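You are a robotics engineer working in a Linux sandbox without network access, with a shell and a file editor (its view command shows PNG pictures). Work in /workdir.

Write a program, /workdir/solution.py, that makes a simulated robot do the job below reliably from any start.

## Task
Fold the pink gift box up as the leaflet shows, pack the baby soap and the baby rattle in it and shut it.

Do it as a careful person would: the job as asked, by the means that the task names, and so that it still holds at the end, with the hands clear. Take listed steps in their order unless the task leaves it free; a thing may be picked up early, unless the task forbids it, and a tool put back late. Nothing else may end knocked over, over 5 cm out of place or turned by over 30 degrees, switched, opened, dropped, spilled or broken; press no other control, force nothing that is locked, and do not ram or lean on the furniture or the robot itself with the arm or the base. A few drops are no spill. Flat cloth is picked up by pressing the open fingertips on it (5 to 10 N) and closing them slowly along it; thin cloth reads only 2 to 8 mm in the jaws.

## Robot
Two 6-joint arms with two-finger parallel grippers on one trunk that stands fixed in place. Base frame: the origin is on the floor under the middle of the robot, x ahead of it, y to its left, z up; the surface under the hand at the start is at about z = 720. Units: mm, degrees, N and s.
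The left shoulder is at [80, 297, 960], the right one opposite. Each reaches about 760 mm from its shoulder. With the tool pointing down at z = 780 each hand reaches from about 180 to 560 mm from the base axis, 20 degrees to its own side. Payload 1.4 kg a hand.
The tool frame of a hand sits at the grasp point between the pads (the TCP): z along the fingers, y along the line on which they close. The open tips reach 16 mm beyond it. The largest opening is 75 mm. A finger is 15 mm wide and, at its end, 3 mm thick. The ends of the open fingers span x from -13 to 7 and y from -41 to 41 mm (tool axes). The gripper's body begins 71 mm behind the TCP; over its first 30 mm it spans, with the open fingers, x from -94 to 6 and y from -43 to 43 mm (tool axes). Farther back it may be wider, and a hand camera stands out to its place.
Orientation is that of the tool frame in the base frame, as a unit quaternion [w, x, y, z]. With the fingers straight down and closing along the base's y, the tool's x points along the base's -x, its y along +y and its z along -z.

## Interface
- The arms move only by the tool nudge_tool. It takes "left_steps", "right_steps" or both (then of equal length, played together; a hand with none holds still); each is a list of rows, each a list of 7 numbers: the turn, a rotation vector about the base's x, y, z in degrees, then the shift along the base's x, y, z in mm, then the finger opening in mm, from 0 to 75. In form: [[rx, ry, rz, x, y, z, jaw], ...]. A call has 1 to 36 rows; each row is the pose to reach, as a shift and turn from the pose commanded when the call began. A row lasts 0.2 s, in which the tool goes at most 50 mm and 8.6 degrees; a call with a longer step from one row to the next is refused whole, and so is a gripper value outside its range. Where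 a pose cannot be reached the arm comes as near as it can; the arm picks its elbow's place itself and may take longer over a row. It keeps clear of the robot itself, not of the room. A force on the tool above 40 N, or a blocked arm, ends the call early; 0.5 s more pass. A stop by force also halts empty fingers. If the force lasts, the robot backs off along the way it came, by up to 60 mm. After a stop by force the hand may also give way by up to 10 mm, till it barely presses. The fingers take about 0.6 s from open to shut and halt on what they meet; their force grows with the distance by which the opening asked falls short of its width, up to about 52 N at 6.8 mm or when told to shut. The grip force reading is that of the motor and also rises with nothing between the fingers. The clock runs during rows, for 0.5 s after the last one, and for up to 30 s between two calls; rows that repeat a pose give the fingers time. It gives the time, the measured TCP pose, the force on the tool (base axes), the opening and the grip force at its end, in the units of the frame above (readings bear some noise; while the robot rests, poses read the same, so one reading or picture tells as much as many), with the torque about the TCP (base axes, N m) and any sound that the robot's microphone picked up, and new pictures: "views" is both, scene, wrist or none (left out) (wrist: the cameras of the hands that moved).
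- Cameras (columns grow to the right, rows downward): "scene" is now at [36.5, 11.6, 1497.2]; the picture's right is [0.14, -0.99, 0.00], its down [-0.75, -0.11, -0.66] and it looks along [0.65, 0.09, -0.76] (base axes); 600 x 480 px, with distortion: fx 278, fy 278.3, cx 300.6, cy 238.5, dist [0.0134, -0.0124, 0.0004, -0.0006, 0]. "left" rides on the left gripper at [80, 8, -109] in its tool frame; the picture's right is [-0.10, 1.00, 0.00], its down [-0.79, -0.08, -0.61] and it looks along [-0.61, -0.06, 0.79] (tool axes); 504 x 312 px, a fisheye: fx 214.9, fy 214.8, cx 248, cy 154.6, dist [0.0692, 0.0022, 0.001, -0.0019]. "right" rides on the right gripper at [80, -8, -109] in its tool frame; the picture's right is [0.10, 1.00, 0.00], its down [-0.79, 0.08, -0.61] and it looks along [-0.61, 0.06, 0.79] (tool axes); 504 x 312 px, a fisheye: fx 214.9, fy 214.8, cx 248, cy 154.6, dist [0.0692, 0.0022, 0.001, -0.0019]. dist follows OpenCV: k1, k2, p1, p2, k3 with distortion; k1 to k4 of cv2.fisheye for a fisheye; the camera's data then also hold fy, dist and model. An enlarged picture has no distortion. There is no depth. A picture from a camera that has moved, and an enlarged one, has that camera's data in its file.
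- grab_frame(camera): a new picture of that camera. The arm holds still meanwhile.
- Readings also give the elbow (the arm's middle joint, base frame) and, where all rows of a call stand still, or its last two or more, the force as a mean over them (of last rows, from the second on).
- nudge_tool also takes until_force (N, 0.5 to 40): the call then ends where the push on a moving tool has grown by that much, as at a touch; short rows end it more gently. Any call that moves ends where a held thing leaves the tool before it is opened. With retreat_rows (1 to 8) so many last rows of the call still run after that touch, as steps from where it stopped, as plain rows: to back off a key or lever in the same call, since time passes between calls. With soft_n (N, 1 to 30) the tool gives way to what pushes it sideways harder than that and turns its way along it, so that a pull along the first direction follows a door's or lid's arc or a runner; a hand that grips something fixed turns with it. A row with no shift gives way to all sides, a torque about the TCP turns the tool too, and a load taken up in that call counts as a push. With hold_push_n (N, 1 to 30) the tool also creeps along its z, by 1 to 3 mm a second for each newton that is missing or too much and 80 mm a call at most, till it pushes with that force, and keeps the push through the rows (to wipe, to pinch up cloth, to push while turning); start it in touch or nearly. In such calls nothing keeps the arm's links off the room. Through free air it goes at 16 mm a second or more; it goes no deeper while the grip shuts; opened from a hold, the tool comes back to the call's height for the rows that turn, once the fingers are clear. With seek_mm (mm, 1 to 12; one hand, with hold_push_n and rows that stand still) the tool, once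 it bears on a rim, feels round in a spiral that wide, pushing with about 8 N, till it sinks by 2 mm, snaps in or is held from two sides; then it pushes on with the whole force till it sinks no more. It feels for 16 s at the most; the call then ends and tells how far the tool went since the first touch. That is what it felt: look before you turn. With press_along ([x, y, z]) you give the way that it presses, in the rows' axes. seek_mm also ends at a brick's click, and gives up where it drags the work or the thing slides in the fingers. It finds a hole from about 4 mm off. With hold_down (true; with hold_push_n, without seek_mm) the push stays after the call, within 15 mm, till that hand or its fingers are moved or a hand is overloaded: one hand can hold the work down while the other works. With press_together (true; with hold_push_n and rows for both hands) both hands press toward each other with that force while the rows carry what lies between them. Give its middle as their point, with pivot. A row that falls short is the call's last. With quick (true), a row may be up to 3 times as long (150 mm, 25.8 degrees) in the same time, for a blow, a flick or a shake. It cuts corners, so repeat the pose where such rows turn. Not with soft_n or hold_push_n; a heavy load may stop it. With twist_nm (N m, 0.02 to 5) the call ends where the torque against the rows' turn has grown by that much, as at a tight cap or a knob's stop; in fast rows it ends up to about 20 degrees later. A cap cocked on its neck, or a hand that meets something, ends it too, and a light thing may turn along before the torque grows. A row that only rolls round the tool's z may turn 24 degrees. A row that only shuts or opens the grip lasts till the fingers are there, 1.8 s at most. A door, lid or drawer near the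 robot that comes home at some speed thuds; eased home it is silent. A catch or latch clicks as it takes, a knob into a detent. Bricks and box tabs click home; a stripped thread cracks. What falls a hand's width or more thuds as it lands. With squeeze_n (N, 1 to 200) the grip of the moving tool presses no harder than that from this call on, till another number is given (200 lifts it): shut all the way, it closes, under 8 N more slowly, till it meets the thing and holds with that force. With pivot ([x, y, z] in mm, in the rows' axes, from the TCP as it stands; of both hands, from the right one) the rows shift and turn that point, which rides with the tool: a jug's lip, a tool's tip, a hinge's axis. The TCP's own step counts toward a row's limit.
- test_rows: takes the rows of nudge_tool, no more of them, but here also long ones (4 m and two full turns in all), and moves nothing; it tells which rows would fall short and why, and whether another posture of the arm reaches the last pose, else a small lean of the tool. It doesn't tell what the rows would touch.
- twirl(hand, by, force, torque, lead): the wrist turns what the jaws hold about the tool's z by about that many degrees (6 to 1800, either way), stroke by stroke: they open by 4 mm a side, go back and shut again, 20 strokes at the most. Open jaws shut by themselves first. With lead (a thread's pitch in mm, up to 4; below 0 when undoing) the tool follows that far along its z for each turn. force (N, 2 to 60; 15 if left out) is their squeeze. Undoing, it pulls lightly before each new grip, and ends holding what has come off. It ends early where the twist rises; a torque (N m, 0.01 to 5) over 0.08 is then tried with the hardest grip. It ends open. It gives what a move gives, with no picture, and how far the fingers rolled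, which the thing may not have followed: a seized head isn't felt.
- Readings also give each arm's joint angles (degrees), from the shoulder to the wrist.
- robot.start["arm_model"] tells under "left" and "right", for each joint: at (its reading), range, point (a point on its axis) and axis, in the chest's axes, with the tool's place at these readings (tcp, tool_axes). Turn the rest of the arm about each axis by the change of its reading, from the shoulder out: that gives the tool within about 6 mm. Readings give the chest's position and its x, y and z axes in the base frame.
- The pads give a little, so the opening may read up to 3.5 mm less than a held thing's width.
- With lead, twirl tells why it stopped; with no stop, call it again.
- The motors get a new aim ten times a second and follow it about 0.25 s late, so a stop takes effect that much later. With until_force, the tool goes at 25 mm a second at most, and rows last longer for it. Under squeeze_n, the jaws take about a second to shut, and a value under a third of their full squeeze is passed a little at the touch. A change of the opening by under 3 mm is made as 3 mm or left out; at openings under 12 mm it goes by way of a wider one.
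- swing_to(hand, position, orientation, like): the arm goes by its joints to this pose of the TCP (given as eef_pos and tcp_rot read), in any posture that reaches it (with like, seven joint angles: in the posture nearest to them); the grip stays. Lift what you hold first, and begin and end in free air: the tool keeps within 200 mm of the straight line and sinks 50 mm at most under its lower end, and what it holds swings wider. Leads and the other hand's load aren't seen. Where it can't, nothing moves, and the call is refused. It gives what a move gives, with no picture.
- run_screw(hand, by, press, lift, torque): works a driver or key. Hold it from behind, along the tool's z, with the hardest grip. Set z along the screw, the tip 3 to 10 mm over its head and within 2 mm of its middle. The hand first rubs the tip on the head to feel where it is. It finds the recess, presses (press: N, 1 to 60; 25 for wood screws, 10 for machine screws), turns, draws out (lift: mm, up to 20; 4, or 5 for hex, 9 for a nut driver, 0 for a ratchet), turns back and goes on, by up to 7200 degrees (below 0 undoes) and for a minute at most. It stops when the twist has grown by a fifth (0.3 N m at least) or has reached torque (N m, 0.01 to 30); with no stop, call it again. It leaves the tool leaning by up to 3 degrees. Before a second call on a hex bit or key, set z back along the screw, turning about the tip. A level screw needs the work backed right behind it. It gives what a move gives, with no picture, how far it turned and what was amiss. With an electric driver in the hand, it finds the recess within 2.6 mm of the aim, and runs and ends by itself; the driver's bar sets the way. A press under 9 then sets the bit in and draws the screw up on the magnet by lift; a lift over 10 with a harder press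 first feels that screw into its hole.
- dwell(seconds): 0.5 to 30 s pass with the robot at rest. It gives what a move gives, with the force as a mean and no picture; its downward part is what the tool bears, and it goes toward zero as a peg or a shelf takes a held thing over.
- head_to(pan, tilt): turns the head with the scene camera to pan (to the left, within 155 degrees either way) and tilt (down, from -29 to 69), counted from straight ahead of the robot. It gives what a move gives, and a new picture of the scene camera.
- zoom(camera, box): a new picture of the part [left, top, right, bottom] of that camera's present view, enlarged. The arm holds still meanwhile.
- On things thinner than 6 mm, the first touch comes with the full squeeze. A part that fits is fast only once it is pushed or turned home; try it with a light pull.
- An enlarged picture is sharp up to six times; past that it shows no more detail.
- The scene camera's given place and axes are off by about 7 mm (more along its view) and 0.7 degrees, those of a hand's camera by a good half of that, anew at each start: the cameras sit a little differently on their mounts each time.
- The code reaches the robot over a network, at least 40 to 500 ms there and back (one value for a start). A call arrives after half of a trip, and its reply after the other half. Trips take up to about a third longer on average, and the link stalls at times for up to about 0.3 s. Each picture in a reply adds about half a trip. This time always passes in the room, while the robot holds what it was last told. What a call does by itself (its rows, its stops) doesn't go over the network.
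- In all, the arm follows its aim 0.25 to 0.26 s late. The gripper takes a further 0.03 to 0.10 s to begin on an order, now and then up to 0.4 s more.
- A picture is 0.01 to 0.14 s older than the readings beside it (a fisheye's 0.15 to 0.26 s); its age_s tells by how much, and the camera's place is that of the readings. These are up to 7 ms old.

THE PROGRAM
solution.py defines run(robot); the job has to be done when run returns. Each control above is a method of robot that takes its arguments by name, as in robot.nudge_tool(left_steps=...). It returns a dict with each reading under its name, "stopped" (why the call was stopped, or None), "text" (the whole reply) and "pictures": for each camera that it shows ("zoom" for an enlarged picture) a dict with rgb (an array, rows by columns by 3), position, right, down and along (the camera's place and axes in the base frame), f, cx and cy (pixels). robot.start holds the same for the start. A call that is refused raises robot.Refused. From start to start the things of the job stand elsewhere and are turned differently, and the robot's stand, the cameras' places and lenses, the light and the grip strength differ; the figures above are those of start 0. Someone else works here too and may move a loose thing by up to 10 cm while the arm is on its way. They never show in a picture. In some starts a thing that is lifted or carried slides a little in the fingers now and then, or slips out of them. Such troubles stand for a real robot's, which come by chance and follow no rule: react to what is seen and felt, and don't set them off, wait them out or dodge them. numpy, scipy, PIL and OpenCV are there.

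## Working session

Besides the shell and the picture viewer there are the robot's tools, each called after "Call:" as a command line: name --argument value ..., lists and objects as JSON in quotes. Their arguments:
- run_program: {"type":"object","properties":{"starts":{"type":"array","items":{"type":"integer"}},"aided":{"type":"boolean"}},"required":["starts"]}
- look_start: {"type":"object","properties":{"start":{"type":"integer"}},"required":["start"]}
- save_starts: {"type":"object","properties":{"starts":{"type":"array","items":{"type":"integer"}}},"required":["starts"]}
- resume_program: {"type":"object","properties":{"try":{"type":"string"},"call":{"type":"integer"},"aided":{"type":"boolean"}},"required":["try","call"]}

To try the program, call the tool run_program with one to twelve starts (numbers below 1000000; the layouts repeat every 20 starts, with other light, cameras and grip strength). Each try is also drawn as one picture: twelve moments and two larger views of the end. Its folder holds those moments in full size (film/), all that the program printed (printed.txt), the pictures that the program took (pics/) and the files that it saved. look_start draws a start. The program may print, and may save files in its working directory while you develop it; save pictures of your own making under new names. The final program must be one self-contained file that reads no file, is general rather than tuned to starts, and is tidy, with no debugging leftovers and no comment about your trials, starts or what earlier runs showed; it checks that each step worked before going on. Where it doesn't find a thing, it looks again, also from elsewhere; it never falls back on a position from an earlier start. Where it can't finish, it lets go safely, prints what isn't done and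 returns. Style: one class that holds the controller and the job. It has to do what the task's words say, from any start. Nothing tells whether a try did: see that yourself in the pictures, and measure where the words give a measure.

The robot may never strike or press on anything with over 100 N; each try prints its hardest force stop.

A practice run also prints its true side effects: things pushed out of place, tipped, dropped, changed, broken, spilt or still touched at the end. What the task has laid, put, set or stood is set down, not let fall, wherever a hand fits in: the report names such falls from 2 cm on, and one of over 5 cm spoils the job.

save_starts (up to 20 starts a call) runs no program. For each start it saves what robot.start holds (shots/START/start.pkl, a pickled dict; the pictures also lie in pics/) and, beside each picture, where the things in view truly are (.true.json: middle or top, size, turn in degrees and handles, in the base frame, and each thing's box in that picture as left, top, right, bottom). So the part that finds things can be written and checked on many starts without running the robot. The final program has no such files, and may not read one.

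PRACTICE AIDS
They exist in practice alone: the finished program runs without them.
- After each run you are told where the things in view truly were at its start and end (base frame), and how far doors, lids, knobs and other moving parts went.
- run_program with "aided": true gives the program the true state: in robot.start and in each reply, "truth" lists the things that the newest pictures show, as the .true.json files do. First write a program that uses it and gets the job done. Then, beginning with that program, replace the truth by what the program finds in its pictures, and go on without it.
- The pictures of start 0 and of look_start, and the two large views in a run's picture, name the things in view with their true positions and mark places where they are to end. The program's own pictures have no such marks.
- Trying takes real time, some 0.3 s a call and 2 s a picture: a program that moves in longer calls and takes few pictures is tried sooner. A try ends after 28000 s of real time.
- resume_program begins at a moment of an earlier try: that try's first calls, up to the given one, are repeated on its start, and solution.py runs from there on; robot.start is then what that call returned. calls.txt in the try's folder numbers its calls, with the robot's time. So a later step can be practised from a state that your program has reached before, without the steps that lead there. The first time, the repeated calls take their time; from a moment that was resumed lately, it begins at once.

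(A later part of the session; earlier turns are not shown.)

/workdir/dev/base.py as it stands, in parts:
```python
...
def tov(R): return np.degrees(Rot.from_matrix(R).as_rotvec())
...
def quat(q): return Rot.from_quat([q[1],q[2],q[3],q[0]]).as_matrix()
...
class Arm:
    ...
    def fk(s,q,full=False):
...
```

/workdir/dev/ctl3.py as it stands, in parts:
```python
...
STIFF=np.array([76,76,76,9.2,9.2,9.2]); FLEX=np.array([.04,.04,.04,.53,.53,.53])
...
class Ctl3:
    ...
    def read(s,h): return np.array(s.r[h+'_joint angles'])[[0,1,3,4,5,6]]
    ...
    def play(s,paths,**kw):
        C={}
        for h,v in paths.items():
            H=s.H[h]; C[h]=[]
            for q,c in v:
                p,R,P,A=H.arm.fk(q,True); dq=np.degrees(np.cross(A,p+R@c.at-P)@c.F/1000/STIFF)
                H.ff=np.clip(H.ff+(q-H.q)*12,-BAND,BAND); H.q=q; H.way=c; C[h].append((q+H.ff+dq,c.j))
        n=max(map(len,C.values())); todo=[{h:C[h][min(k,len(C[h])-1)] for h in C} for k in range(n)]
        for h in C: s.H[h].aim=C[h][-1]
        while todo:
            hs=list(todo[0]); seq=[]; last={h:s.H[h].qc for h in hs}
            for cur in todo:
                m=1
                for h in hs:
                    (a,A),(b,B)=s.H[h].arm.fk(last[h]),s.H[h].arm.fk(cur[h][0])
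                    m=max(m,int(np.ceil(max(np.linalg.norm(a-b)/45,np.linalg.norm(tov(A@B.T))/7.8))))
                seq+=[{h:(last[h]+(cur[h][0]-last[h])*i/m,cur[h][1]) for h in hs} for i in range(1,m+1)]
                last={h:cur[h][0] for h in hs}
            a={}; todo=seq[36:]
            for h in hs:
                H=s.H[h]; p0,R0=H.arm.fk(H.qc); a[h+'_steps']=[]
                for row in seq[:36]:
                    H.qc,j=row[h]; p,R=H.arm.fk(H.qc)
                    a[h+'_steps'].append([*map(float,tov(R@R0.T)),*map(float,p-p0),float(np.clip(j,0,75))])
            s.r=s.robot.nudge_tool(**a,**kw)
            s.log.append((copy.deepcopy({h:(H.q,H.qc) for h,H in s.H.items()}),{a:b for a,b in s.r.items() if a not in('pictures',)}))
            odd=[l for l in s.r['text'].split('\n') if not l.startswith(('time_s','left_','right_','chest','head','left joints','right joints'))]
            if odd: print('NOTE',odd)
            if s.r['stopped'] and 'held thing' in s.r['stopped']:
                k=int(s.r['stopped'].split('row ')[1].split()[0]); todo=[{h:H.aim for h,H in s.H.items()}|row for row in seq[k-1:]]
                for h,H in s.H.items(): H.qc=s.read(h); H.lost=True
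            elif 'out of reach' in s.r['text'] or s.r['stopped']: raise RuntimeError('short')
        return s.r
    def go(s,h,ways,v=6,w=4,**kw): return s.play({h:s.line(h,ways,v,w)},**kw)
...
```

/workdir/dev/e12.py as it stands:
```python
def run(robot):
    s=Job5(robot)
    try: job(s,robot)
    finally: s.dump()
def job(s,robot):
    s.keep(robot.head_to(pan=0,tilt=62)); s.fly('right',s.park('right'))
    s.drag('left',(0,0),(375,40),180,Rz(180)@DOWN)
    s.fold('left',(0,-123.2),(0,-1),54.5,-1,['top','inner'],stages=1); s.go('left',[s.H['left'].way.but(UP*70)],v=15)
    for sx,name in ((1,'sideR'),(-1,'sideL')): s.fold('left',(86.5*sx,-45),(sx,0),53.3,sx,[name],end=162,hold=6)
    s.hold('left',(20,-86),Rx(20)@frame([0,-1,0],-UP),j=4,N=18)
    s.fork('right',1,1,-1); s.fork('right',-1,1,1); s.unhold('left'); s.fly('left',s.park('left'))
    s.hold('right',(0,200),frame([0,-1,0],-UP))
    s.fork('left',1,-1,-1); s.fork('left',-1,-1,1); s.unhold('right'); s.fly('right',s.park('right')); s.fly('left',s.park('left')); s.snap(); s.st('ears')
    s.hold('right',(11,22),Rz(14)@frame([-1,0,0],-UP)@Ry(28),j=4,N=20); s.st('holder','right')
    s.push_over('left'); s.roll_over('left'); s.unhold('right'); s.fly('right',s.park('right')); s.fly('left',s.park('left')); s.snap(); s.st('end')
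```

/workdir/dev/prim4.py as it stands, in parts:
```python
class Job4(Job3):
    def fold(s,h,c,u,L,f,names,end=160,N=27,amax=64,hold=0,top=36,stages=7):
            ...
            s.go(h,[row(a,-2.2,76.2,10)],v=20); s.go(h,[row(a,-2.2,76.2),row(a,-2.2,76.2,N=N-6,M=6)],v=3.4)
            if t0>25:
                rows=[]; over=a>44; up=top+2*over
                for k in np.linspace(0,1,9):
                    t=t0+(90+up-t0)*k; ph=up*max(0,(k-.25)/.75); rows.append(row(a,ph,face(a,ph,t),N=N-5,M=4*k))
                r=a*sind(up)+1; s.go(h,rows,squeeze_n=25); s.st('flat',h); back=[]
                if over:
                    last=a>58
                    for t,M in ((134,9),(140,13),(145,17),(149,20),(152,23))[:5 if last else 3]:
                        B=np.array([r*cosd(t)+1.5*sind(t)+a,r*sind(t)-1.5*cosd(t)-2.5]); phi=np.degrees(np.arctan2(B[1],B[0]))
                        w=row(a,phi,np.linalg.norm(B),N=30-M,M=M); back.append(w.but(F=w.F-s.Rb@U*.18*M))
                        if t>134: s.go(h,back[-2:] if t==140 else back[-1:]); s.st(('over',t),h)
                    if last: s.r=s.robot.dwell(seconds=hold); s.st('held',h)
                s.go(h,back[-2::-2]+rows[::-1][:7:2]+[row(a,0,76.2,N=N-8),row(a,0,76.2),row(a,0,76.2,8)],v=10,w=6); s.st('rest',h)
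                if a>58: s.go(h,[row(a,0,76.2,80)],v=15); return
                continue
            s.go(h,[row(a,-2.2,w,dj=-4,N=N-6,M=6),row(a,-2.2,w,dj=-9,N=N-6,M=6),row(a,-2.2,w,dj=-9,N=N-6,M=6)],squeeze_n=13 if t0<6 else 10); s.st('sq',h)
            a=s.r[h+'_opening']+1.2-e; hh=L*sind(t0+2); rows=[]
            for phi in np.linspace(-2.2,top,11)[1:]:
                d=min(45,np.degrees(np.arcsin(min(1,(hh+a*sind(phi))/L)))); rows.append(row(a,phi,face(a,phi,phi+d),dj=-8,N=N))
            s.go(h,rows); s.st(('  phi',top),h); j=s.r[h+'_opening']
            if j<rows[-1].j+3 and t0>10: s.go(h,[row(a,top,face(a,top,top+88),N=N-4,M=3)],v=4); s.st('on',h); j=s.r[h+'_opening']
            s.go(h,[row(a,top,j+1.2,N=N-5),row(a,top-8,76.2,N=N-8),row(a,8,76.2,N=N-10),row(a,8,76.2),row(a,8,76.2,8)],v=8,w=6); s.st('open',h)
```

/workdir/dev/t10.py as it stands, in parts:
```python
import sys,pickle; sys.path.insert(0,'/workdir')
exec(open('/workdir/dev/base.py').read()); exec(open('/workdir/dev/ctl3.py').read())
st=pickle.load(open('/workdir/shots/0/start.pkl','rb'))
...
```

Call:
run_program --starts '[0]' --aided true

```text
start 0: the program crashed; ended at 91 s after 33 calls; force stops 0; side effects: gift box right side is still touched; picture: runs/029_start0/film.png
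truly, at the start (base frame, mm): pink gift box middle [429.0, 115.0, 721.0], turned 178.0 degrees; baby soap middle [547.0, 313.0, 729.0], turned 113.0 degrees; pink gift box inside top [429.0, 113.0, 723.0], turned 178.0 degrees; baby rattle middle [533.0, -309.0, 729.0], turned 130.0 degrees; pink gift box inner wall middle [434.0, 268.0, 721.0], turned to -0.0 degrees (shut 90.0, open 0.0); pink gift box wall top middle [433.0, 238.0, 721.0], turned to -0.0 degrees (shut 90.0, open 0.0); pink gift box front wall middle [432.0, 208.0, 721.0], turned to -0.0 degrees (shut 90.0, open 0.0); pink gift box right front ear middle [319.0, 211.0, 721.0], turned to -0.0 degrees (shut 90.0, open 0.0); pink gift box left front ear middle [545.0, 204.0, 721.0], turned to -0.0 degrees (shut 90.0, open 0.0); pink gift box right side middle [316.0, 119.0, 721.0], turned to -0.0 degrees (shut 90.0, open 0.0); pink gift box left side middle [542.0, 112.0, 721.0], turned to -0.0 degrees (shut 90.0, open 0.0); pink gift box back wall middle [426.0, 22.0, 721.0], turned to -0.0 degrees (shut 90.0, open 0.0); pink gift box right back ear middle [313.0, 26.0, 721.0], turned to 0.0 degrees (shut 90.0, open 0.0); pink gift box left back ear middle [539.0, 19.0, 721.0], turned to 0.0 degrees (shut 90.0, open 0.0); pink gift box lid middle [423.0, -66.0, 721.0], turned to -0.0 degrees (shut 90.0, open 0.0); pink gift box right lid wing middle [321.0, -66.0, 721.0], turned to 0.0 degrees (shut 90.0, open 0.0)
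truly, at the end (base frame, mm): pink gift box middle [378.0, 47.0, 721.0], turned 179.0 degrees; baby soap middle [547.0, 313.0, 729.0], turned 113.0 degrees; pink gift box inside top [378.0, 46.0, 723.0], turned 179.0 degrees; baby rattle middle [533.0, -309.0, 729.0], turned 130.0 degrees; pink gift box right side middle [310.0, 48.0, 741.0], turned to 133.5 degrees (shut 90.0, open 0.0); pink gift box right front ear middle [311.0, 141.0, 741.0], turned to -1.0 degrees (shut 90.0, open 0.0); pink gift box front wall middle [379.0, 141.0, 721.0], turned to -0.0 degrees (shut 90.0, open 0.0); pink gift box wall top middle [380.0, 171.0, 722.0], turned to 2.4 degrees (shut 90.0, open 0.0); pink gift box inner wall middle [380.0, 199.0, 728.0], turned to 10.9 degrees (shut 90.0, open 0.0); pink gift box right back ear middle [308.0, -44.0, 741.0], turned to -1.0 degrees (shut 90.0, open 0.0); pink gift box back wall middle [376.0, -46.0, 721.0], turned to -0.0 degrees (shut 90.0, open 0.0); pink gift box left front ear middle [492.0, 138.0, 722.0], turned to 0.0 degrees (shut 90.0, open 0.0); pink gift box left side middle [491.0, 46.0, 722.0], turned to 0.1 degrees (shut 90.0, open 0.0); pink gift box left back ear middle [489.0, -47.0, 722.0], turned to 0.1 degrees (shut 90.0, open 0.0); pink gift box lid middle [375.0, -134.0, 722.0], turned to 0.0 degrees (shut 90.0, open 0.0); pink gift box right lid wing middle [273.0, -135.0, 722.0], turned to 0.0 degrees (shut 90.0, open 0.0)
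truly, parts that move: pink gift box inner wall turns from 90 (shut) to 0 (open) degrees: -0 at the start, -0 to 32.7 on the way, 10.9 at the end; pink gift box wall top turns from 90 (shut) to 0 (open) degrees: -0 at the start, -0 to 17 on the way, 2.4 at the end; pink gift box front wall turns from 90 (shut) to 0 (open) degrees: -0 at the start, -0.1 to -0 on the way, -0 at the end; pink gift box right front ear turns from 90 (shut) to 0 (open) degrees: -0 at the start, -4 to -0 on the way, -1 at the end; pink gift box left front ear turns from 90 (shut) to 0 (open) degrees: -0 at the start, -0 to -0 on the way, 0 at the end; pink gift box right side turns from 90 (shut) to 0 (open) degrees: -0 at the start, -0 to 135.2 on the way, 133.5 at the end; pink gift box left side turns from 90 (shut) to 0 (open) degrees: -0 at the start, -0 to 0.1 on the way, 0.1 at the end; pink gift box back wall turns from 90 (shut) to 0 (open) degrees: -0 at the start, -0 to -0 on the way, -0 at the end
48] 179  top=0.3
('  phi', 36) 11 [   4.4 -159.1   42.3] [   5.  -108.2    5.4] j 61.6 5.9 F [-2  2 29] [378  48] 179  inner=32.7 top=17.0
open 12 [  -2.2 -183.3   21.9] [  -2.4 -107.9   11.3] j 74.9 0.0 F [-1  0 -2] [378  48] 179  inner=10.9 top=2.4
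sq 17 [ 72.3 -50.1   2.6] [140.2 -50.    0.6] j 66.7 13.6 F [-4  0 30] [378  48] 179  sideR=0.4
('  phi', 36) 18 [ 81.9 -49.7   6.1] [125.9 -49.   40.4] j 54.6 5.0 F [-3  2 28] [379  48] 179  sideR=44.4
open 19 [ 73.9 -44.   11.7] [148.9 -44.2  22.3] j 74.5 0.1 F [ 0  0 -2] [379  48] 179  sideR=19.3
sq 22 [ 70.5 -51.    2.8] [137.5 -51.1   1. ] j 65.9 10.7 F [-2  0 30] [379  48] 179  sideR=20.1
('  phi', 36) 23 [ 70.6 -50.3   6. ] [116.  -49.8  39. ] j 55.0 6.2 F [-1  2 29] [379  48] 179  sideR=71.6
open 24 [ 69.4 -45.7  11.4] [144.9 -45.9  21.3] j 74.9 0.1 F [-1  1 -3] [379  48] 179  sideR=33.4
flat 27 [ 62.8 -50.5   6.1] [ 80.3 -50.1  19.2] j 20.7 0.0 F [-3  2 29] [378  47] 179  sideR=123.7
rest 28 [ 60.9 -46.5  11.6] [137.  -46.6  11.5] j 74.9 0.1 F [ 1  1 -2] [378  47] 179  sideR=62.1
flat 31 [ 40.3 -46.5   6.2] [ 68.7 -46.   28.2] j 34.7 0.1 F [-4  2 28] [378  47] 179  sideR=130.9
NOTE ['stops so far: 1', 'stopped in row 3 (left hand): the arm was blocked (hand on something outside); the commanded pose is now the measured one']
Traceback (most recent call last):
  File "solution.py", line 404, in run
    try: job(s,robot)
         ~~~^^^^^^^^^
  File "solution.py", line 410, in job
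    for sx,name in ((1,'sideR'),(-1,'sideL')): s.fold('left',(86.5*sx,-45),(sx,0),53.3,sx,[name],end=162,hold=6)
                                               ~~~~~~^^^^^^^^^^^^^^^^^^^^^^^^^^^^^^^^^^^^^^^^^^^^^^^^^^^^^^^^^^^
  File "solution.py", line 358, in fold
    if t>134: s.go(h,back[-2:] if t==140 else back[-1:]); s.st(('over',t),h)
              ~~~~^^^^^^^^^^^^^^^^^^^^^^^^^^^^^^^^^^^^^^
  File "solution.py", line 168, in go
    def go(s,h,ways,v=6,w=4,**kw): return s.play({h:s.line(h,ways,v,w)},**kw)
                                          ~~~~~~^^^^^^^^^^^^^^^^^^^^^^^^^^^^^
  File "solution.py", line 166, in play
    elif 'out of reach' in s.r['text'] or s.r['stopped']: raise RuntimeError('short')
                                                          ^^^^^^^^^^^^^^^^^^^^^^^^^^^
RuntimeError: short
```

```bash
cd /workdir && cut -c1-170 runs/029_start0/printed.txt | sed -n '11,50p'
```

```text
flat 27 [ 62.8 -50.5   6.1] [ 80.3 -50.1  19.2] j 20.7 0.0 F [-3  2 29] [378  47] 179  sideR=123.7
rest 28 [ 60.9 -46.5  11.6] [137.  -46.6  11.5] j 74.9 0.1 F [ 1  1 -2] [378  47] 179  sideR=62.1
flat 31 [ 40.3 -46.5   6.2] [ 68.7 -46.   28.2] j 34.7 0.1 F [-4  2 28] [378  47] 179  sideR=130.9
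NOTE ['stops so far: 1', 'stopped in row 3 (left hand): the arm was blocked (hand on something outside); the commanded pose is now the measured one']
Traceback (most recent call last):
  File "solution.py", line 404, in run
    try: job(s,robot)
         ~~~^^^^^^^^^
  File "solution.py", line 410, in job
    for sx,name in ((1,'sideR'),(-1,'sideL')): s.fold('left',(86.5*sx,-45),(sx,0),53.3,sx,[name],end=162,hold=6)
                                               ~~~~~~^^^^^^^^^^^^^^^^^^^^^^^^^^^^^^^^^^^^^^^^^^^^^^^^^^^^^^^^^^^
  File "solution.py", line 358, in fold
    if t>134: s.go(h,back[-2:] if t==140 else back[-1:]); s.st(('over',t),h)
              ~~~~^^^^^^^^^^^^^^^^^^^^^^^^^^^^^^^^^^^^^^
  File "solution.py", line 168, in go
    def go(s,h,ways,v=6,w=4,**kw): return s.play({h:s.line(h,ways,v,w)},**kw)
                                          ~~~~~~^^^^^^^^^^^^^^^^^^^^^^^^^^^^^
  File "solution.py", line 166, in play
    elif 'out of reach' in s.r['text'] or s.r['stopped']: raise RuntimeError('short')
                                                          ^^^^^^^^^^^^^^^^^^^^^^^^^^^
RuntimeError: short
```

```bash
cd /workdir && cat > dev/lag.py <<'E'
import sys,pickle,glob
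exec(open('/workdir/dev/base.py').read()); S=pickle.load(open('/workdir/shots/0/start.pkl','rb'))
A={h:Arm(S['arm_model'][h]) for h in('left','right')}
for n in sys.argv[2:]:
    L=pickle.load(open(glob.glob('/workdir/runs/%03d*/log.pkl'%int(n))[0],'rb')); out=[]
    for k,(c,r) in enumerate(L):
        for h in A:
            p,R=A[h].fk(c[h][1]); d=p-r[h+'_eef_pos']; a=np.linalg.norm(tov(R@quat(r[h+'_tcp_rot']).T))
            if np.linalg.norm(d)>float(sys.argv[1]) or (r['stopped'] and 'block' in r['stopped']): print(n,k+1,h,d,round(np.linalg.norm(d)),round(a),np.array(r[h+'_ft_force']),(r['stopped'] or '')[:70])
E
python3 dev/lag.py 36 26 27 29 23 | cut -c1-150; tail -3 runs/029_start0/calls.txt; python3 -c "
import pickle;L=pickle.load(open('runs/029_start0/log.pkl','rb'));print(L[-1][1]['text'])"
```

```text
26 3 right [-39.9 -60.4 -78.4] 107 20 [-3.8 -2.5 25.2] 
26 4 right [-39.8 -60.5 -78.4] 107 20 [-3.9 -2.3 25.4] 
26 5 right [-39.9 -60.5 -78.4] 107 20 [-3.8 -3.5 24.7] 
26 6 right [-39.9 -60.6 -78.5] 107 20 [-2.8 -3.6 25.3] 
26 7 right [-40.  -60.7 -78.5] 107 20 [-2.4 -3.8 25.4] 
26 8 right [-40.  -60.7 -78.5] 107 20 [-2.2 -4.3 24.5] 
26 9 right [-40.  -60.7 -78.5] 107 20 [-3.4 -3.  25.9] 
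26 10 right [-40.1 -60.7 -78.5] 107 20 [-2.6 -3.4 24.6] 
26 11 right [-42.5 -63.1 -82.3] 112 21 [-0.5 -2.9  2.2] stopped in row 15 (left hand): the held thing left the tool; the comma
26 12 right [-40.1 -60.8 -77.3] 106 19 [-3.6 -6.2 28.1] 
26 13 right [-40.  -60.8 -77.2] 106 19 [-2.5 -4.7 27.5] 
26 14 left [-17.   10.3 -44.2] 48 3 [ 0.1  1.3 17.9] 
26 14 right [-40.2 -60.8 -77.3] 106 19 [-2.6 -3.8 26. ] 
26 15 left [-25.7  14.3 -61.8] 68 5 [-3.1  1.6 28.7] 
26 15 right [-40.3 -60.9 -77.3] 106 19 [-3.4 -3.5 26.8] 
26 16 left [-34.2  17.7 -75. ] 84 6 [-1.1  1.  32.9] 
26 16 right [-40.4 -60.9 -77.3] 106 19 [-2.5 -4.2 27.4] 
26 17 left [-48.8  23.7 -96.7] 111 8 [-0.2  0.1  6.2] stopped in row 3 (left hand): the arm was blocked; the commanded pose 
26 17 right [-42.5 -63.2 -82.1] 112 21 [-0.4 -1.7  4.6] stopped in row 3 (left hand): the arm was blocked; the commanded pose 
27 4 left [-19.4  11.3 -50.7] 55 4 [ 1.9 -1.8 20.6] 
27 9 left [-20.1  23.3 -52.4] 61 6 [ 0.4 -0.6 31.8] 
27 10 left [-14.   17.5 -51.2] 56 6 [-2.4  2.6 31.2] 
27 11 left [ 11.9 -30.8 -81.8] 88 13 [-2.2  2.2 29.3] 
27 16 left [-42.6  10.7 -40.5] 60 11 [-0.1  0.3 31.9] 
27 17 left [-36.9   7.7 -38.7] 54 11 [-4.8 -0.6 30.9] 
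27 18 left [ 41.9 -25.6 -83.3] 97 16 [-2.9  1.6 28.3] 
27 21 left [-40.6  14.3 -40.7] 59 10 [ 1.   1.6 32.7] 
27 22 left [-35.   11.2 -38.6] 53 9 [-3.5  0.7 28.7] 
27 23 left [ 39.5 -24.6 -84.5] 96 15 [-1.9  1.2 29. ] 
27 26 left [-41.6  14.7 -41.5] 61 10 [ 2.   0.7 32.5] 
27 27 left [ 49.5 -25.1 -89.3] 105 18 [-4.5  1.9 28.3] 
27 30 left [-45.1  20.3 -44.7] 67 10 [ 0.2  0.5 31.1] 
27 31 left [ 45.9 -21.1 -96.5] 109 17 [-4.7  2.  28.9] 
27 32 left [ 59.7 -28.8 -86. ] 109 20 [ 2.1 -1.1 28. ] 
27 33 left [ 30.6 -15.4 -60.9] 70 11 [ 0.4  0.3 26.4] 
27 38 left [-34.7   8.9 -95. ] 102 7 [-5.7  0.5 30.2] 
27 39 left [-27.4  -1.8 -77.9] 83 6 [ 4.2 -1.3 25.5] 
27 40 left [-103.2   43.9  -80.5] 138 23 [ 4.9 -1.2 23.7] 
27 43 left [-34.6   8.2 -94.4] 101 7 [-3.4 -0.5 30.8] 
27 44 left [-27.8  -1.4 -77. ] 82 6 [ 3.3 -0.8 25.7] 
27 45 left [-102.5   44.6  -79.6] 137 23 [ 2.   0.5 23.6] 
27 48 left [-34.1   8.9 -92.3] 99 7 [-4.5  0.4 32. ] 
27 49 left [-102.7   46.7  -74.8] 135 24 [ 3.9 -0.7 23.5] 
27 52 left [-32.7   5.3 -84.9] 91 6 [-5.4  2.4 31.8] 
27 53 left [-98.2  50.8 -76. ] 134 23 [ 2.2  0.9 27.4] 
27 54 left [-123.    53.5  -82.5] 157 31 [-2.8  0.9 31.8] 
27 55 left [-107.8   34.8  -72.5] 134 26 [-0.6  1.  27.9] 
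27 60 left [-22.1  27.9 -44.7] 57 8 [ 0.9  0.7 25.9] 
27 61 left [-21.8  28.2 -44.6] 57 9 [-0.7  1.  24.9] 
27 62 left [-21.8  28.3 -44.6] 57 9 [ 0.5  1.5 26.5] 
27 63 left [-21.4  28.8 -44.7] 57 9 [-1.   1.1 23.9] 
27 64 left [-21.4  28.9 -44.7] 57 9 [-0.5  0.6 25.2] 
27 65 left [-21.4  28.9 -44.7] 57 9 [-1.4  1.8 24.4] 
27 66 left [-21.3  29.  -44.7] 57 9 [-0.3  2.5 25.4] 
27 67 left [-21.3  29.  -44.7] 57 9 [-0.3  0.6 24.2] 
27 68 left [-21.3  29.  -44.7] 57 9 [-0.4  0.5 25.6] 
27 69 left [-21.3  29.  -44.7] 57 9 [-0.1  0.9 25. ] 
27 70 left [-21.3  29.1 -44.7] 57 9 [-0.3  1.1 25.4] 
27 75 right [-11.6 -13.2 -38.5] 42 3 [ 1.3  2.5 18.9] 
27 76 right [-11.7 -13.1 -38.4] 42 3 [ 0.6  3.1 21.9] 
27 77 right [-11.6 -13.1 -38.4] 42 2 [ 1.1  3.3 21.1] 
27 78 right [-11.6 -13.1 -38.4] 42 3 [-0.1  3.1 20.8] 
27 79 right [-11.6 -13.1 -38.3] 42 2 [ 0.1  2.4 22. ] 
27 80 right [-11.6 -13.1 -38.3] 42 2 [ 0.3  3.4 21.1] 
27 81 right [-11.6 -13.1 -38.3] 42 2 [ 1.   3.1 21.2] 
27 82 right [-11.6 -13.1 -38.3] 42 2 [ 0.4  3.3 22.2] 
27 83 right [-11.6 -13.1 -38.2] 42 2 [ 0.4  2.2 22.2] 
27 84 right [-11.6 -13.  -38.2] 42 2 [ 0.3  3.6 20.7] 
27 85 right [-11.6 -13.  -38.2] 42 2 [ 0.9  3.6 22.2] 
27 91 right [-39.6 -61.3 -79.6] 108 19 [-2.8 -4.4 25.5] 
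27 92 right [-39.6 -61.2 -79.5] 108 19 [-3.2 -3.2 25.4] 
27 93 right [-39.6 -61.3 -79.5] 108 19 [-3.5 -2.9 25.8] 
27 94 right [-39.7 -61.3 -79.5] 108 19 [-3.7 -3.4 24.9] 
27 95 right [-39.7 -61.3 -79.5] 108 19 [-3.1 -3.2 25.7] 
27 96 right [-39.8 -61.3 -79.5] 108 19 [-3.1 -3.1 25.2] 
27 97 right [-39.8 -61.3 -79.5] 108 19 [-4.3 -2.9 25.5] 
27 98 right [-39.8 -61.4 -79.5] 108 19 [-2.3 -3.5 25.8] 
27 99 left [-16.4  24.1 -39.5] 49 9 [ 1.5  0.5 11.4] 
27 99 right [-39.8 -61.4 -79.5] 108 19 [-3.8 -3.4 24.5] 
27 100 left [-15.5  31.4 -45.1] 57 10 [-1.  -2.7 13.8] 
27 100 right [-39.9 -61.5 -79.4] 108 19 [-3.  -4.2 26.2] 
27 101 right [-39.9 -61.5 -79.5] 108 19 [-2.9 -4.4 25.8] 
27 102 right [-39.9 -61.5 -79.5] 108 19 [-3.2 -3.9 25.6] 
27 103 right [-40.  -61.5 -79.5] 108 19 [-2.5 -4.7 25.5] 
27 104 right [-40.  -61.4 -79.5] 108 19 [-2.  -3.2 24.2] 
27 105 right [-40.1 -61.4 -79.5] 108 19 [-2.9 -2.5 25.1] 
27 106 right [-41.6 -63.9 -84. ] 113 21 [ 0.7 -2.5  4.6] stopped in row 2 (left hand): the held thing left the tool; the comman
27 107 right [-40.1 -61.4 -79.8] 108 20 [-1.4 -3.9 25.6] 
27 108 right [-41.8 -63.8 -84.1] 114 21 [-0.8 -2.4  3.2] stopped in row 1 (left hand): the held thing left the tool; the comman
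27 109 right [-39.3 -60.9 -79.3] 107 19 [-1.2 -3.1 26.1] 
27 110 right [-39.3 -60.9 -79.1] 107 19 [-1.1 -4.4 26.2] 
27 111 right [-39.4 -60.9 -79.1] 107 19 [-1.2 -2.9 25.6] 
27 112 right [-39.3 -60.9 -79.1] 107 19 [-0.6 -3.9 25.9] 
27 113 right [-39.4 -60.2 -79. ] 107 19 [-1.7 -3.  26.2] 
29 4 left [-19.1  11.6 -50.7] 55 4 [ 2.1 -1.2 20.6] 
29 9 left [-20.7  24.3 -52.5] 61 6 [ 0.9 -1.4 31.9] 
29 10 left [-15.1  18.3 -52.1] 57 6 [-0.9  1.9 31.2] 
29 11 left [ 11.6 -30.9 -81.6] 88 12 [-2.1  2.1 29.3] 
29 16 left [-43.   10.9 -40.2] 60 11 [ 0.   0.4 32.5] 
29 17 left [-37.3   7.7 -38.2] 54 11 [-4.2  0.1 30.4] 
29 18 left [ 43.  -25.4 -82.8] 97 17 [-3.4  2.2 27.5] 
29 21 left [-40.5  13.5 -40.7] 59 10 [ 1.   1.7 33.1] 
29 22 left [-34.3  10.  -39.2] 53 9 [-2.3  0.2 29.9] 
29 23 left [ 39.3 -25.4 -85.4] 97 16 [-0.9  1.7 28.7] 
29 26 left [-41.8  14.3 -41.4] 61 10 [ 0.8  0.2 31. ] 
29 27 left [ 49.9 -25.  -89.6] 106 18 [-3.1  1.7 28.6] 
29 30 left [-45.8  19.9 -44.7] 67 10 [ 1.5 -1.2 31.7] 
29 31 left [ 45.3 -21.5 -96.5] 109 17 [-4.3  2.4 28. ] 
29 32 left [ 84.7 -35.7 -97.1] 134 27 [0.1 0.5 2.9] stopped in row 3 (left hand): the arm was blocked (hand on something o
29 32 right [ 2.2  1.5 -2.5] 4 1 [0.5 0.7 0.4] stopped in row 3 (left hand): the arm was blocked (hand on something o
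23 3 left [-49.4  17.3 -45.5] 69 11 [ 0.4 -0.9 31.8] 
23 4 left [ 45.4 -21.3 -97. ] 109 18 [-4.7  2.8 28.9] 
23 5 left [ 60.6 -29.4 -86.7] 110 20 [ 1.9 -2.2 28.5] 
23 6 left [ 31.8 -16.3 -62.2] 72 12 [ 2.4 -1.2 28.2] 
23 11 left [-31.7   5.1 -82.6] 89 6 [-1.5  1.9 30.9] 
23 12 left [-96.2  49.1 -74.9] 131 23 [ 1.9  0.8 27.8] 
23 13 left [-118.    49.5  -77.1] 149 29 [-2.3  1.8 29.2] 
23 14 left [-107.5   34.3  -70.8] 133 25 [-1.1  0.5 27.8] 
31 85.0 s nudge_tool
32 88.9 s nudge_tool
33 90.7 s nudge_tool
time_s: 90.7
left_eef_pos: [332.3, 93.3, 747.5]
left_tcp_rot: [-0.225, 0.678, 0.664, -0.221]
left_ft_force: [0.1, 0.5, 2.9]
left_wrist_torque: [-0.07, -0.01, -0.07]
left_opening: 28.1
left_finger_force: 1.3
left_joint angles: [34.3, 67.7, 0.0, 63.6, 80.7, 70.9, -62.6]
left_elbow: [278.0, 150.9, 1059.9]
right_eef_pos: [294.1, -373.3, 925.0]
right_tcp_rot: [-0.02, 0.012, 0.999, 0.032]
right_ft_force: [0.5, 0.7, 0.4]
right_wrist_torque: [-0.04, 0.0, -0.01]
right_opening: 74.9
right_finger_force: 0.1
right_joint angles: [-16.6, 7.9, 0.0, 109.4, 66.0, 87.1, -15.4]
right_elbow: [114.0, -315.9, 1222.1]
left joints allow a turn about the tool's z of: [50.0, -180.0]
chest position: [0.1, 0.0, 959.9]
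chest axes: [[1.0, 0.0, 0.0001], [0.0, 1.0, 0.0], [-0.0001, 0.0, 1.0]]
head pan, tilt: [0.1, 62.1]
stops so far: 1
stopped in row 3 (left hand): the arm was blocked (hand on something outside); the commanded pose is now the measured one
```

```bash
cd /workdir && cat > dev/lag.py <<'E'
import sys,pickle,glob
exec(open('/workdir/dev/base.py').read())
rows=[]
for f in sorted(glob.glob('/workdir/runs/*/log.pkl')):
    try: L=pickle.load(open(f,'rb'))
    except Exception: continue
    for k,(c,r) in enumerate(L):
        for h in ('left','right'):
            try: d=c[h][1]-np.array(r[h+'_joint angles'])[[0,1,3,4,5,6]]
            except Exception: continue
            if d.shape!=(6,): continue
            st=r['stopped'] or ''
            if 'block' in st and h in st: print('BLOCK',f[14:17],k+1,h,d,st[:80])
            elif not st: rows.append((f[14:17],k+1,h,d))
D=np.array([r[3] for r in rows])
for j in range(6):
    for i in (D[:,j].argmin(),D[:,j].argmax()): print(j+1,rows[i])
E
python3 dev/lag.py | cut -c1-170
```

```text
BLOCK 026 17 left [ -0.1  13.6   4.6 -10.1  -0.6   0.2] stopped in row 3 (left hand): the arm was blocked; the commanded pose is now the
BLOCK 029 32 left [  0.1   5.8   1.5 -31.8   6.   -4.3] stopped in row 3 (left hand): the arm was blocked (hand on something outside); t
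1 ('009', 13, 'left', array([-1.7,  2.5, -1. , -6.6,  3.9, -2.3]))
1 ('022', 45, 'left', array([ 2.4,  1.8, -0.9, -3.5, -1.1,  2.1]))
2 ('010', 21, 'left', array([-0.5, -3.9, -0.6,  5. , -0.9,  0.1]))
2 ('026', 16, 'left', array([-0. , 10.3,  3.3, -8. , -0. , -0.1]))
3 ('010', 18, 'left', array([-1. , -2.3, -2.9, -4.4,  2.1, -1.9]))
3 ('027', 40, 'left', array([ 1. ,  6.9,  5.4,  9.9, -8.8,  3.8]))
4 ('023', 5, 'left', array([  0.3,   5.6,   2.2, -26.8,   3.9,  -3.1]))
4 ('027', 54, 'left', array([ -0.7,   9.4,   3.8,  12.9, -17.2,   4.4]))
5 ('027', 54, 'left', array([ -0.7,   9.4,   3.8,  12.9, -17.2,   4.4]))
5 ('027', 107, 'right', array([ 0.3,  7. ,  3. ,  3.2, 14.2,  0.6]))
6 ('028', 36, 'left', array([ -0.4,   7.6,   0. , -22.1,   0.7,  -5.6]))
6 ('029', 11, 'left', array([  0.4,   7.5,   0.8, -16.9,  -5.2,   4.8]))
```

```bash
cd /workdir
python3 - <<'E'
s=open('/workdir/dev/ctl3.py').read()
s=s.replace("@c.F/1000/STIFF)\n","@c.F/1000/STIFF); dq/=max(1,abs(dq/LEAD).max())\n").replace("BAND=np","LEAD=np.array([9,9,9,23.5,23.5,23.5])\nBAND=np")
open('/workdir/dev/ctl3.py','w').write(s)
s=open('/workdir/dev/prim4.py').read()
s=s.replace("((134,9),(140,13),(145,17),(149,20),(152,23))","((134,8),(140,12),(145,15),(149,18),(152,20))").replace("N=30-M","N=27-M").replace("*.18*M","*.1*M")
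open('/workdir/dev/prim4.py','w').write(s)
E
./b.sh dev/base.py dev/st0.py dev/ctl3.py dev/aid.py dev/prim.py dev/prim2.py dev/prim3.py dev/prim4.py dev/prim5.py dev/e12.py
python3 dev/dry.py 372 47 178 82 2>&1 | tail -3
```

```text
ok 106
```

Call:
run_program --starts '[0]' --aided true

```text
start 0: the program crashed; ended at 147 s after 54 calls; force stops 0; side effects: gift box is still touched; picture: runs/030_start0/film.png
truly, at the start (base frame, mm): pink gift box middle [429.0, 115.0, 721.0], turned 178.0 degrees; baby soap middle [547.0, 313.0, 729.0], turned 113.0 degrees; pink gift box inside top [429.0, 113.0, 723.0], turned 178.0 degrees; baby rattle middle [533.0, -309.0, 729.0], turned 130.0 degrees; pink gift box inner wall middle [434.0, 268.0, 721.0], turned to -0.0 degrees (shut 90.0, open 0.0); pink gift box wall top middle [433.0, 238.0, 721.0], turned to -0.0 degrees (shut 90.0, open 0.0); pink gift box front wall middle [432.0, 208.0, 721.0], turned to -0.0 degrees (shut 90.0, open 0.0); pink gift box right front ear middle [319.0, 211.0, 721.0], turned to -0.0 degrees (shut 90.0, open 0.0); pink gift box left front ear middle [545.0, 204.0, 721.0], turned to -0.0 degrees (shut 90.0, open 0.0); pink gift box right side middle [316.0, 119.0, 721.0], turned to -0.0 degrees (shut 90.0, open 0.0); pink gift box left side middle [542.0, 112.0, 721.0], turned to -0.0 degrees (shut 90.0, open 0.0); pink gift box back wall middle [426.0, 22.0, 721.0], turned to -0.0 degrees (shut 90.0, open 0.0); pink gift box right back ear middle [313.0, 26.0, 721.0], turned to 0.0 degrees (shut 90.0, open 0.0); pink gift box left back ear middle [539.0, 19.0, 721.0], turned to 0.0 degrees (shut 90.0, open 0.0); pink gift box lid middle [423.0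, -66.0, 721.0], turned to -0.0 degrees (shut 90.0, open 0.0); pink gift box right lid wing middle [321.0, -66.0, 721.0], turned to 0.0 degrees (shut 90.0, open 0.0)
truly, at the end (base frame, mm): pink gift box middle [384.0, 46.0, 722.0], turned 177.0 degrees; baby soap middle [547.0, 313.0, 729.0], turned 113.0 degrees; pink gift box inside top [384.0, 44.0, 723.0], turned 177.0 degrees; baby rattle middle [533.0, -309.0, 729.0], turned 130.0 degrees; pink gift box left side middle [495.0, 41.0, 730.0], turned to 19.2 degrees (shut 90.0, open 0.0); pink gift box left front ear middle [499.0, 133.0, 730.0], turned to 0.0 degrees (shut 90.0, open 0.0); pink gift box front wall middle [388.0, 139.0, 722.0], turned to 0.0 degrees (shut 90.0, open 0.0); pink gift box wall top middle [389.0, 169.0, 722.0], turned to 0.5 degrees (shut 90.0, open 0.0); pink gift box left back ear middle [491.0, -51.0, 730.0], turned to 0.0 degrees (shut 90.0, open 0.0); pink gift box inner wall middle [390.0, 197.0, 728.0], turned to 13.9 degrees (shut 90.0, open 0.0); pink gift box back wall middle [380.0, -47.0, 722.0], turned to 0.0 degrees (shut 90.0, open 0.0); pink gift box right side middle [297.0, 50.0, 748.0], turned to 89.6 degrees (shut 90.0, open 0.0); pink gift box right front ear middle [289.0, 140.0, 748.0], turned to -23.9 degrees (shut 90.0, open 0.0); pink gift box left lid wing middle [477.0, -143.0, 722.0], turned to 0.0 degrees (shut 90.0, open 0.0); pink gift box right back ear middle [281.0, -40.0, 748.0], turned to -23.9 degrees (shut 90.0, open 0.0); pink gift box lid middle [376.0, -135.0, 722.0], turned to -0.0 degrees (shut 90.0, open 0.0)
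truly, parts that move: pink gift box inner wall turns from 90 (shut) to 0 (open) degrees: -0 at the start, -0 to 13.9 on the way, 13.9 at the end; pink gift box wall top turns from 90 (shut) to 0 (open) degrees: -0 at the start, -0.3 to 0.6 on the way, 0.5 at the end; pink gift box front wall turns from 90 (shut) to 0 (open) degrees: -0 at the start, -0.1 to -0 on the way, 0 at the end; pink gift box right front ear turns from 90 (shut) to 0 (open) degrees: -0 at the start, -46.2 to -0 on the way, -23.9 at the end; pink gift box left front ear turns from 90 (shut) to 0 (open) degrees: -0 at the start, -0 to 0.1 on the way, 0 at the end; pink gift box right side turns from 90 (shut) to 0 (open) degrees: -0 at the start, -0 to 151.2 on the way, 89.6 at the end; pink gift box left side turns from 90 (shut) to 0 (open) degrees: -0 at the start, -0 to 19.2 on the way, 19.2 at the end; pink gift box back wall turns from 90 (shut) to 0 (open) degrees: -0 at the start, -0 to -0 on the way, 0 at the end
3   5.6] [ 70.8 -46.3  22.5] j 28.1 0.0 F [ 0 -1 25] [382  46] 178  earFR=-2.1 sideR=135.5 earBR=-2.1
rest 36 [ 41.  -44.2   6.5] [117.1 -45.1   5.1] j 74.9 0.1 F [ 0  0 -2] [382  46] 178  earFR=-1.2 sideR=76.3 earBR=-1.2
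flat 39 [ 23.8 -41.1   5.4] [ 59.6 -40.5  31.9] j 43.3 0.2 F [-5  2 29] [383  46] 177  earFR=-1.9 sideR=135.1 earBR=-1.9
('over', 140) 40 [ 26.8 -40.    5.6] [ 58.2 -40.2  27.6] j 37.1 1.9 F [ 1 -1 25] [383  46] 177  earFR=-15.9 sideR=142.5 earBR=-15.9
('over', 145) 41 [ 27.1 -40.3   5.8] [ 56.7 -40.6  25.4] j 34.3 1.2 F [ 1 -1 24] [383  46] 177  earFR=-26.6 sideR=146.1 earBR=-26.5
('over', 149) 42 [ 28.8 -41.    5.5] [ 56.4 -41.2  23.2] j 31.6 1.2 F [ 2 -2 24] [383  46] 177  earFR=-38.0 sideR=149.5 earBR=-37.9
('over', 152) 43 [ 29.1 -41.5   5.2] [ 56.8 -41.7  22. ] j 31.2 0.1 F [ 2 -2 25] [383  46] 177  earFR=-42.7 sideR=150.7 earBR=-42.6
held 43 [ 29.5 -41.5   5.3] [ 57.  -41.7  21.8] j 30.8 0.0 F [ 2 -2 24] [384  46] 177  earFR=-46.2 sideR=151.2 earBR=-46.1
rest 44 [ 25.8 -40.6   6.7] [101.4 -42.    4.5] j 74.5 0.0 F [-2  0 -2] [384  46] 177  earFR=-24.0 sideR=89.8 earBR=-23.9
sq 49 [-138.6  -44.     1.1] [-66.9 -44.2   3.7] j 70.6 8.6 F [ 3 -3 25] [385  46] 177  
NOTE ['stops so far: 1', 'stopped in row 10 (left hand): the arm was blocked (hand on something outside); the commanded pose is now the measured one']
Traceback (most recent call last):
  File "solution.py", line 405, in run
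    try: job(s,robot)
         ~~~^^^^^^^^^
  File "solution.py", line 411, in job
    for sx,name in ((1,'sideR'),(-1,'sideL')): s.fold('left',(86.5*sx,-45),(sx,0),53.3,sx,[name],end=162,hold=6)
                                               ~~~~~~^^^^^^^^^^^^^^^^^^^^^^^^^^^^^^^^^^^^^^^^^^^^^^^^^^^^^^^^^^^
  File "solution.py", line 368, in fold
    s.go(h,rows); s.st(('  phi',top),h); j=s.r[h+'_opening']
    ~~~~^^^^^^^^
  File "solution.py", line 169, in go
    def go(s,h,ways,v=6,w=4,**kw): return s.play({h:s.line(h,ways,v,w)},**kw)
                                          ~~~~~~^^^^^^^^^^^^^^^^^^^^^^^^^^^^^
  File "solution.py", line 167, in play
    elif 'out of reach' in s.r['text'] or s.r['stopped']: raise RuntimeError('short')
                                                          ^^^^^^^^^^^^^^^^^^^^^^^^^^^
RuntimeError: short
```

```bash
cd /workdir && cut -c1-170 runs/030_start0/printed.txt | grep "over\|held\|rest" | head -32
```

```text
NOTE ['stopped in row 10 (left hand): the held thing left the tool; the commanded pose is now the measured one']
rest 29 [ 60.6 -46.2  11.1] [136.7 -46.3  10.7] j 74.9 0.1 F [ 0  0 -2] [379  48] 178  sideR=62.7
NOTE ['stopped in row 2 (left hand): the held thing left the tool; the commanded pose is now the measured one']
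('over', 140) 34 [ 46.8 -45.6   6.1] [ 70.6 -45.7  23.2] j 28.1 0.1 F [ 2 -2 24] [382  46] 178  earFR=-1.5 sideR=135.2 earBR=-1.5
('over', 145) 35 [ 46.8 -46.3   5.6] [ 70.8 -46.3  22.5] j 28.1 0.0 F [ 0 -1 25] [382  46] 178  earFR=-2.1 sideR=135.5 earBR=-2.1
rest 36 [ 41.  -44.2   6.5] [117.1 -45.1   5.1] j 74.9 0.1 F [ 0  0 -2] [382  46] 178  earFR=-1.2 sideR=76.3 earBR=-1.2
('over', 140) 40 [ 26.8 -40.    5.6] [ 58.2 -40.2  27.6] j 37.1 1.9 F [ 1 -1 25] [383  46] 177  earFR=-15.9 sideR=142.5 earBR=-15.9
('over', 145) 41 [ 27.1 -40.3   5.8] [ 56.7 -40.6  25.4] j 34.3 1.2 F [ 1 -1 24] [383  46] 177  earFR=-26.6 sideR=146.1 earBR=-26.5
('over', 149) 42 [ 28.8 -41.    5.5] [ 56.4 -41.2  23.2] j 31.6 1.2 F [ 2 -2 24] [383  46] 177  earFR=-38.0 sideR=149.5 earBR=-37.9
('over', 152) 43 [ 29.1 -41.5   5.2] [ 56.8 -41.7  22. ] j 31.2 0.1 F [ 2 -2 25] [383  46] 177  earFR=-42.7 sideR=150.7 earBR=-42.6
held 43 [ 29.5 -41.5   5.3] [ 57.  -41.7  21.8] j 30.8 0.0 F [ 2 -2 24] [384  46] 177  earFR=-46.2 sideR=151.2 earBR=-46.1
rest 44 [ 25.8 -40.6   6.7] [101.4 -42.    4.5] j 74.5 0.0 F [-2  0 -2] [384  46] 177  earFR=-24.0 sideR=89.8 earBR=-23.9
```

```bash
cd /workdir && cut -c1-170 runs/030_start0/printed.txt | head -18; python3 dev/lag.py | cut -c1-170; tail -4 runs/030_start0/calls.txt
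```

```text
dragged 6  [379  48] 178  
sq 10 [   4.7 -176.3    0.4] [   4.8 -105.3    3.1] j 69.8 13.9 F [-1  2 32] [379  49] 178  top=0.3
NOTE ['stopped in row 10 (left hand): the held thing left the tool; the commanded pose is now the measured one']
('  phi', 36) 12 [   3.8 -161.7   41.2] [   4.7 -116.7    5.6] j 56.2 0.0 F [-3  2 29] [379  49] 178  inner=13.9
open 13 [   1.1 -185.2   16.7] [   0.6 -109.7    6.8] j 74.9 0.0 F [ 0  1 -2] [379  48] 178  
sq 18 [ 72.1 -51.5   2.4] [140.4 -51.3   0.5] j 67.1 12.7 F [-4  0 29] [378  48] 178  sideR=0.6
('  phi', 36) 19 [ 79.5 -50.7   6.1] [125.7 -49.8  40.9] j 56.6 1.8 F [-2  1 30] [379  48] 178  sideR=45.3
open 20 [ 73.7 -43.4  11.2] [149.  -43.7  21.7] j 74.9 0.1 F [ 0  0 -2] [380  48] 178  sideR=18.8
sq 23 [ 68.3 -50.4   3. ] [137.4 -50.4   0.7] j 67.9 12.0 F [-4  0 29] [379  48] 178  
('  phi', 36) 24 [ 72.8 -49.7   6.5] [116.3 -49.2  39.5] j 53.4 6.2 F [-2  1 28] [379  48] 178  sideR=72.7
open 25 [ 69.5 -42.1  11.5] [144.9 -42.3  22.1] j 74.9 0.1 F [ 0  1 -2] [380  48] 178  sideR=34.4
flat 28 [ 62.  -49.8   5.9] [ 79.6 -49.5  18.9] j 20.7 0.0 F [-4  2 27] [379  48] 178  sideR=124.4
rest 29 [ 60.6 -46.2  11.1] [136.7 -46.3  10.7] j 74.9 0.1 F [ 0  0 -2] [379  48] 178  sideR=62.7
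flat 32 [ 40.9 -46.6   5.8] [ 69.  -46.3  28.1] j 34.7 0.1 F [-2  1 26] [379  47] 178  sideR=130.5
NOTE ['stopped in row 2 (left hand): the held thing left the tool; the commanded pose is now the measured one']
('over', 140) 34 [ 46.8 -45.6   6.1] [ 70.6 -45.7  23.2] j 28.1 0.1 F [ 2 -2 24] [382  46] 178  earFR=-1.5 sideR=135.2 earBR=-1.5
('over', 145) 35 [ 46.8 -46.3   5.6] [ 70.8 -46.3  22.5] j 28.1 0.0 F [ 0 -1 25] [382  46] 178  earFR=-2.1 sideR=135.5 earBR=-2.1
rest 36 [ 41.  -44.2   6.5] [117.1 -45.1   5.1] j 74.9 0.1 F [ 0  0 -2] [382  46] 178  earFR=-1.2 sideR=76.3 earBR=-1.2
BLOCK 026 17 left [ -0.1  13.6   4.6 -10.1  -0.6   0.2] stopped in row 3 (left hand): the arm was blocked; the commanded pose is now the
BLOCK 029 32 left [  0.1   5.8   1.5 -31.8   6.   -4.3] stopped in row 3 (left hand): the arm was blocked (hand on something outside); t
BLOCK 030 50 left [ 1.   7.4  5.4 12.4 -9.2  3.9] stopped in row 10 (left hand): the arm was blocked (hand on something outside); 
1 ('009', 13, 'left', array([-1.7,  2.5, -1. , -6.6,  3.9, -2.3]))
1 ('022', 45, 'left', array([ 2.4,  1.8, -0.9, -3.5, -1.1,  2.1]))
2 ('010', 21, 'left', array([-0.5, -3.9, -0.6,  5. , -0.9,  0.1]))
2 ('026', 16, 'left', array([-0. , 10.3,  3.3, -8. , -0. , -0.1]))
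3 ('010', 18, 'left', array([-1. , -2.3, -2.9, -4.4,  2.1, -1.9]))
3 ('027', 40, 'left', array([ 1. ,  6.9,  5.4,  9.9, -8.8,  3.8]))
4 ('023', 5, 'left', array([  0.3,   5.6,   2.2, -26.8,   3.9,  -3.1]))
4 ('027', 54, 'left', array([ -0.7,   9.4,   3.8,  12.9, -17.2,   4.4]))
5 ('027', 54, 'left', array([ -0.7,   9.4,   3.8,  12.9, -17.2,   4.4]))
5 ('027', 107, 'right', array([ 0.3,  7. ,  3. ,  3.2, 14.2,  0.6]))
6 ('028', 36, 'left', array([ -0.4,   7.6,   0. , -22.1,   0.7,  -5.6]))
6 ('029', 11, 'left', array([  0.4,   7.5,   0.8, -16.9,  -5.2,   4.8]))
51 134.8 s nudge_tool
52 137.6 s nudge_tool
53 143.7 s nudge_tool
54 147.1 s nudge_tool
```

```bash
cd /workdir
python3 - <<'E'
s=open('/workdir/dev/ctl3.py').read()
s=s.replace("if s.r['stopped'] and 'held thing' in s.r['stopped']:","if s.r['stopped'] and ('held thing' in s.r['stopped'] or 'blocked' in s.r['stopped']) and stops<3:\n                stops+=1")
s=s.replace("        while todo:\n","        stops=0\n        while todo:\n")
open('/workdir/dev/ctl3.py','w').write(s)
s=open('/workdir/dev/prim4.py').read()
s=s.replace("a>58","a>56").replace("dj=-8,N=N))\n            s.go(h,rows)","dj=-8,N=N-4*phi/top))\n            s.go(h,rows)")
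open('/workdir/dev/prim4.py','w').write(s)
E
grep -n "stops" dev/ctl3.py; grep -n "4\*phi" dev/prim4.py | cut -c1-80
./b.sh dev/base.py dev/st0.py dev/ctl3.py dev/aid.py dev/prim.py dev/prim2.py dev/prim3.py dev/prim4.py dev/prim5.py dev/e12.py
python3 dev/dry.py 372 47 178 82 2>&1 | tail -3
```

```text
55:        stops=0
75:            if s.r['stopped'] and ('held thing' in s.r['stopped'] or 'blocked' in s.r['stopped']) and stops<3:
76:                stops+=1
29:                d=min(45,np.degrees(np.arcsin(min(1,(hh+a*sind(phi))/L)))); r
ok 106
```

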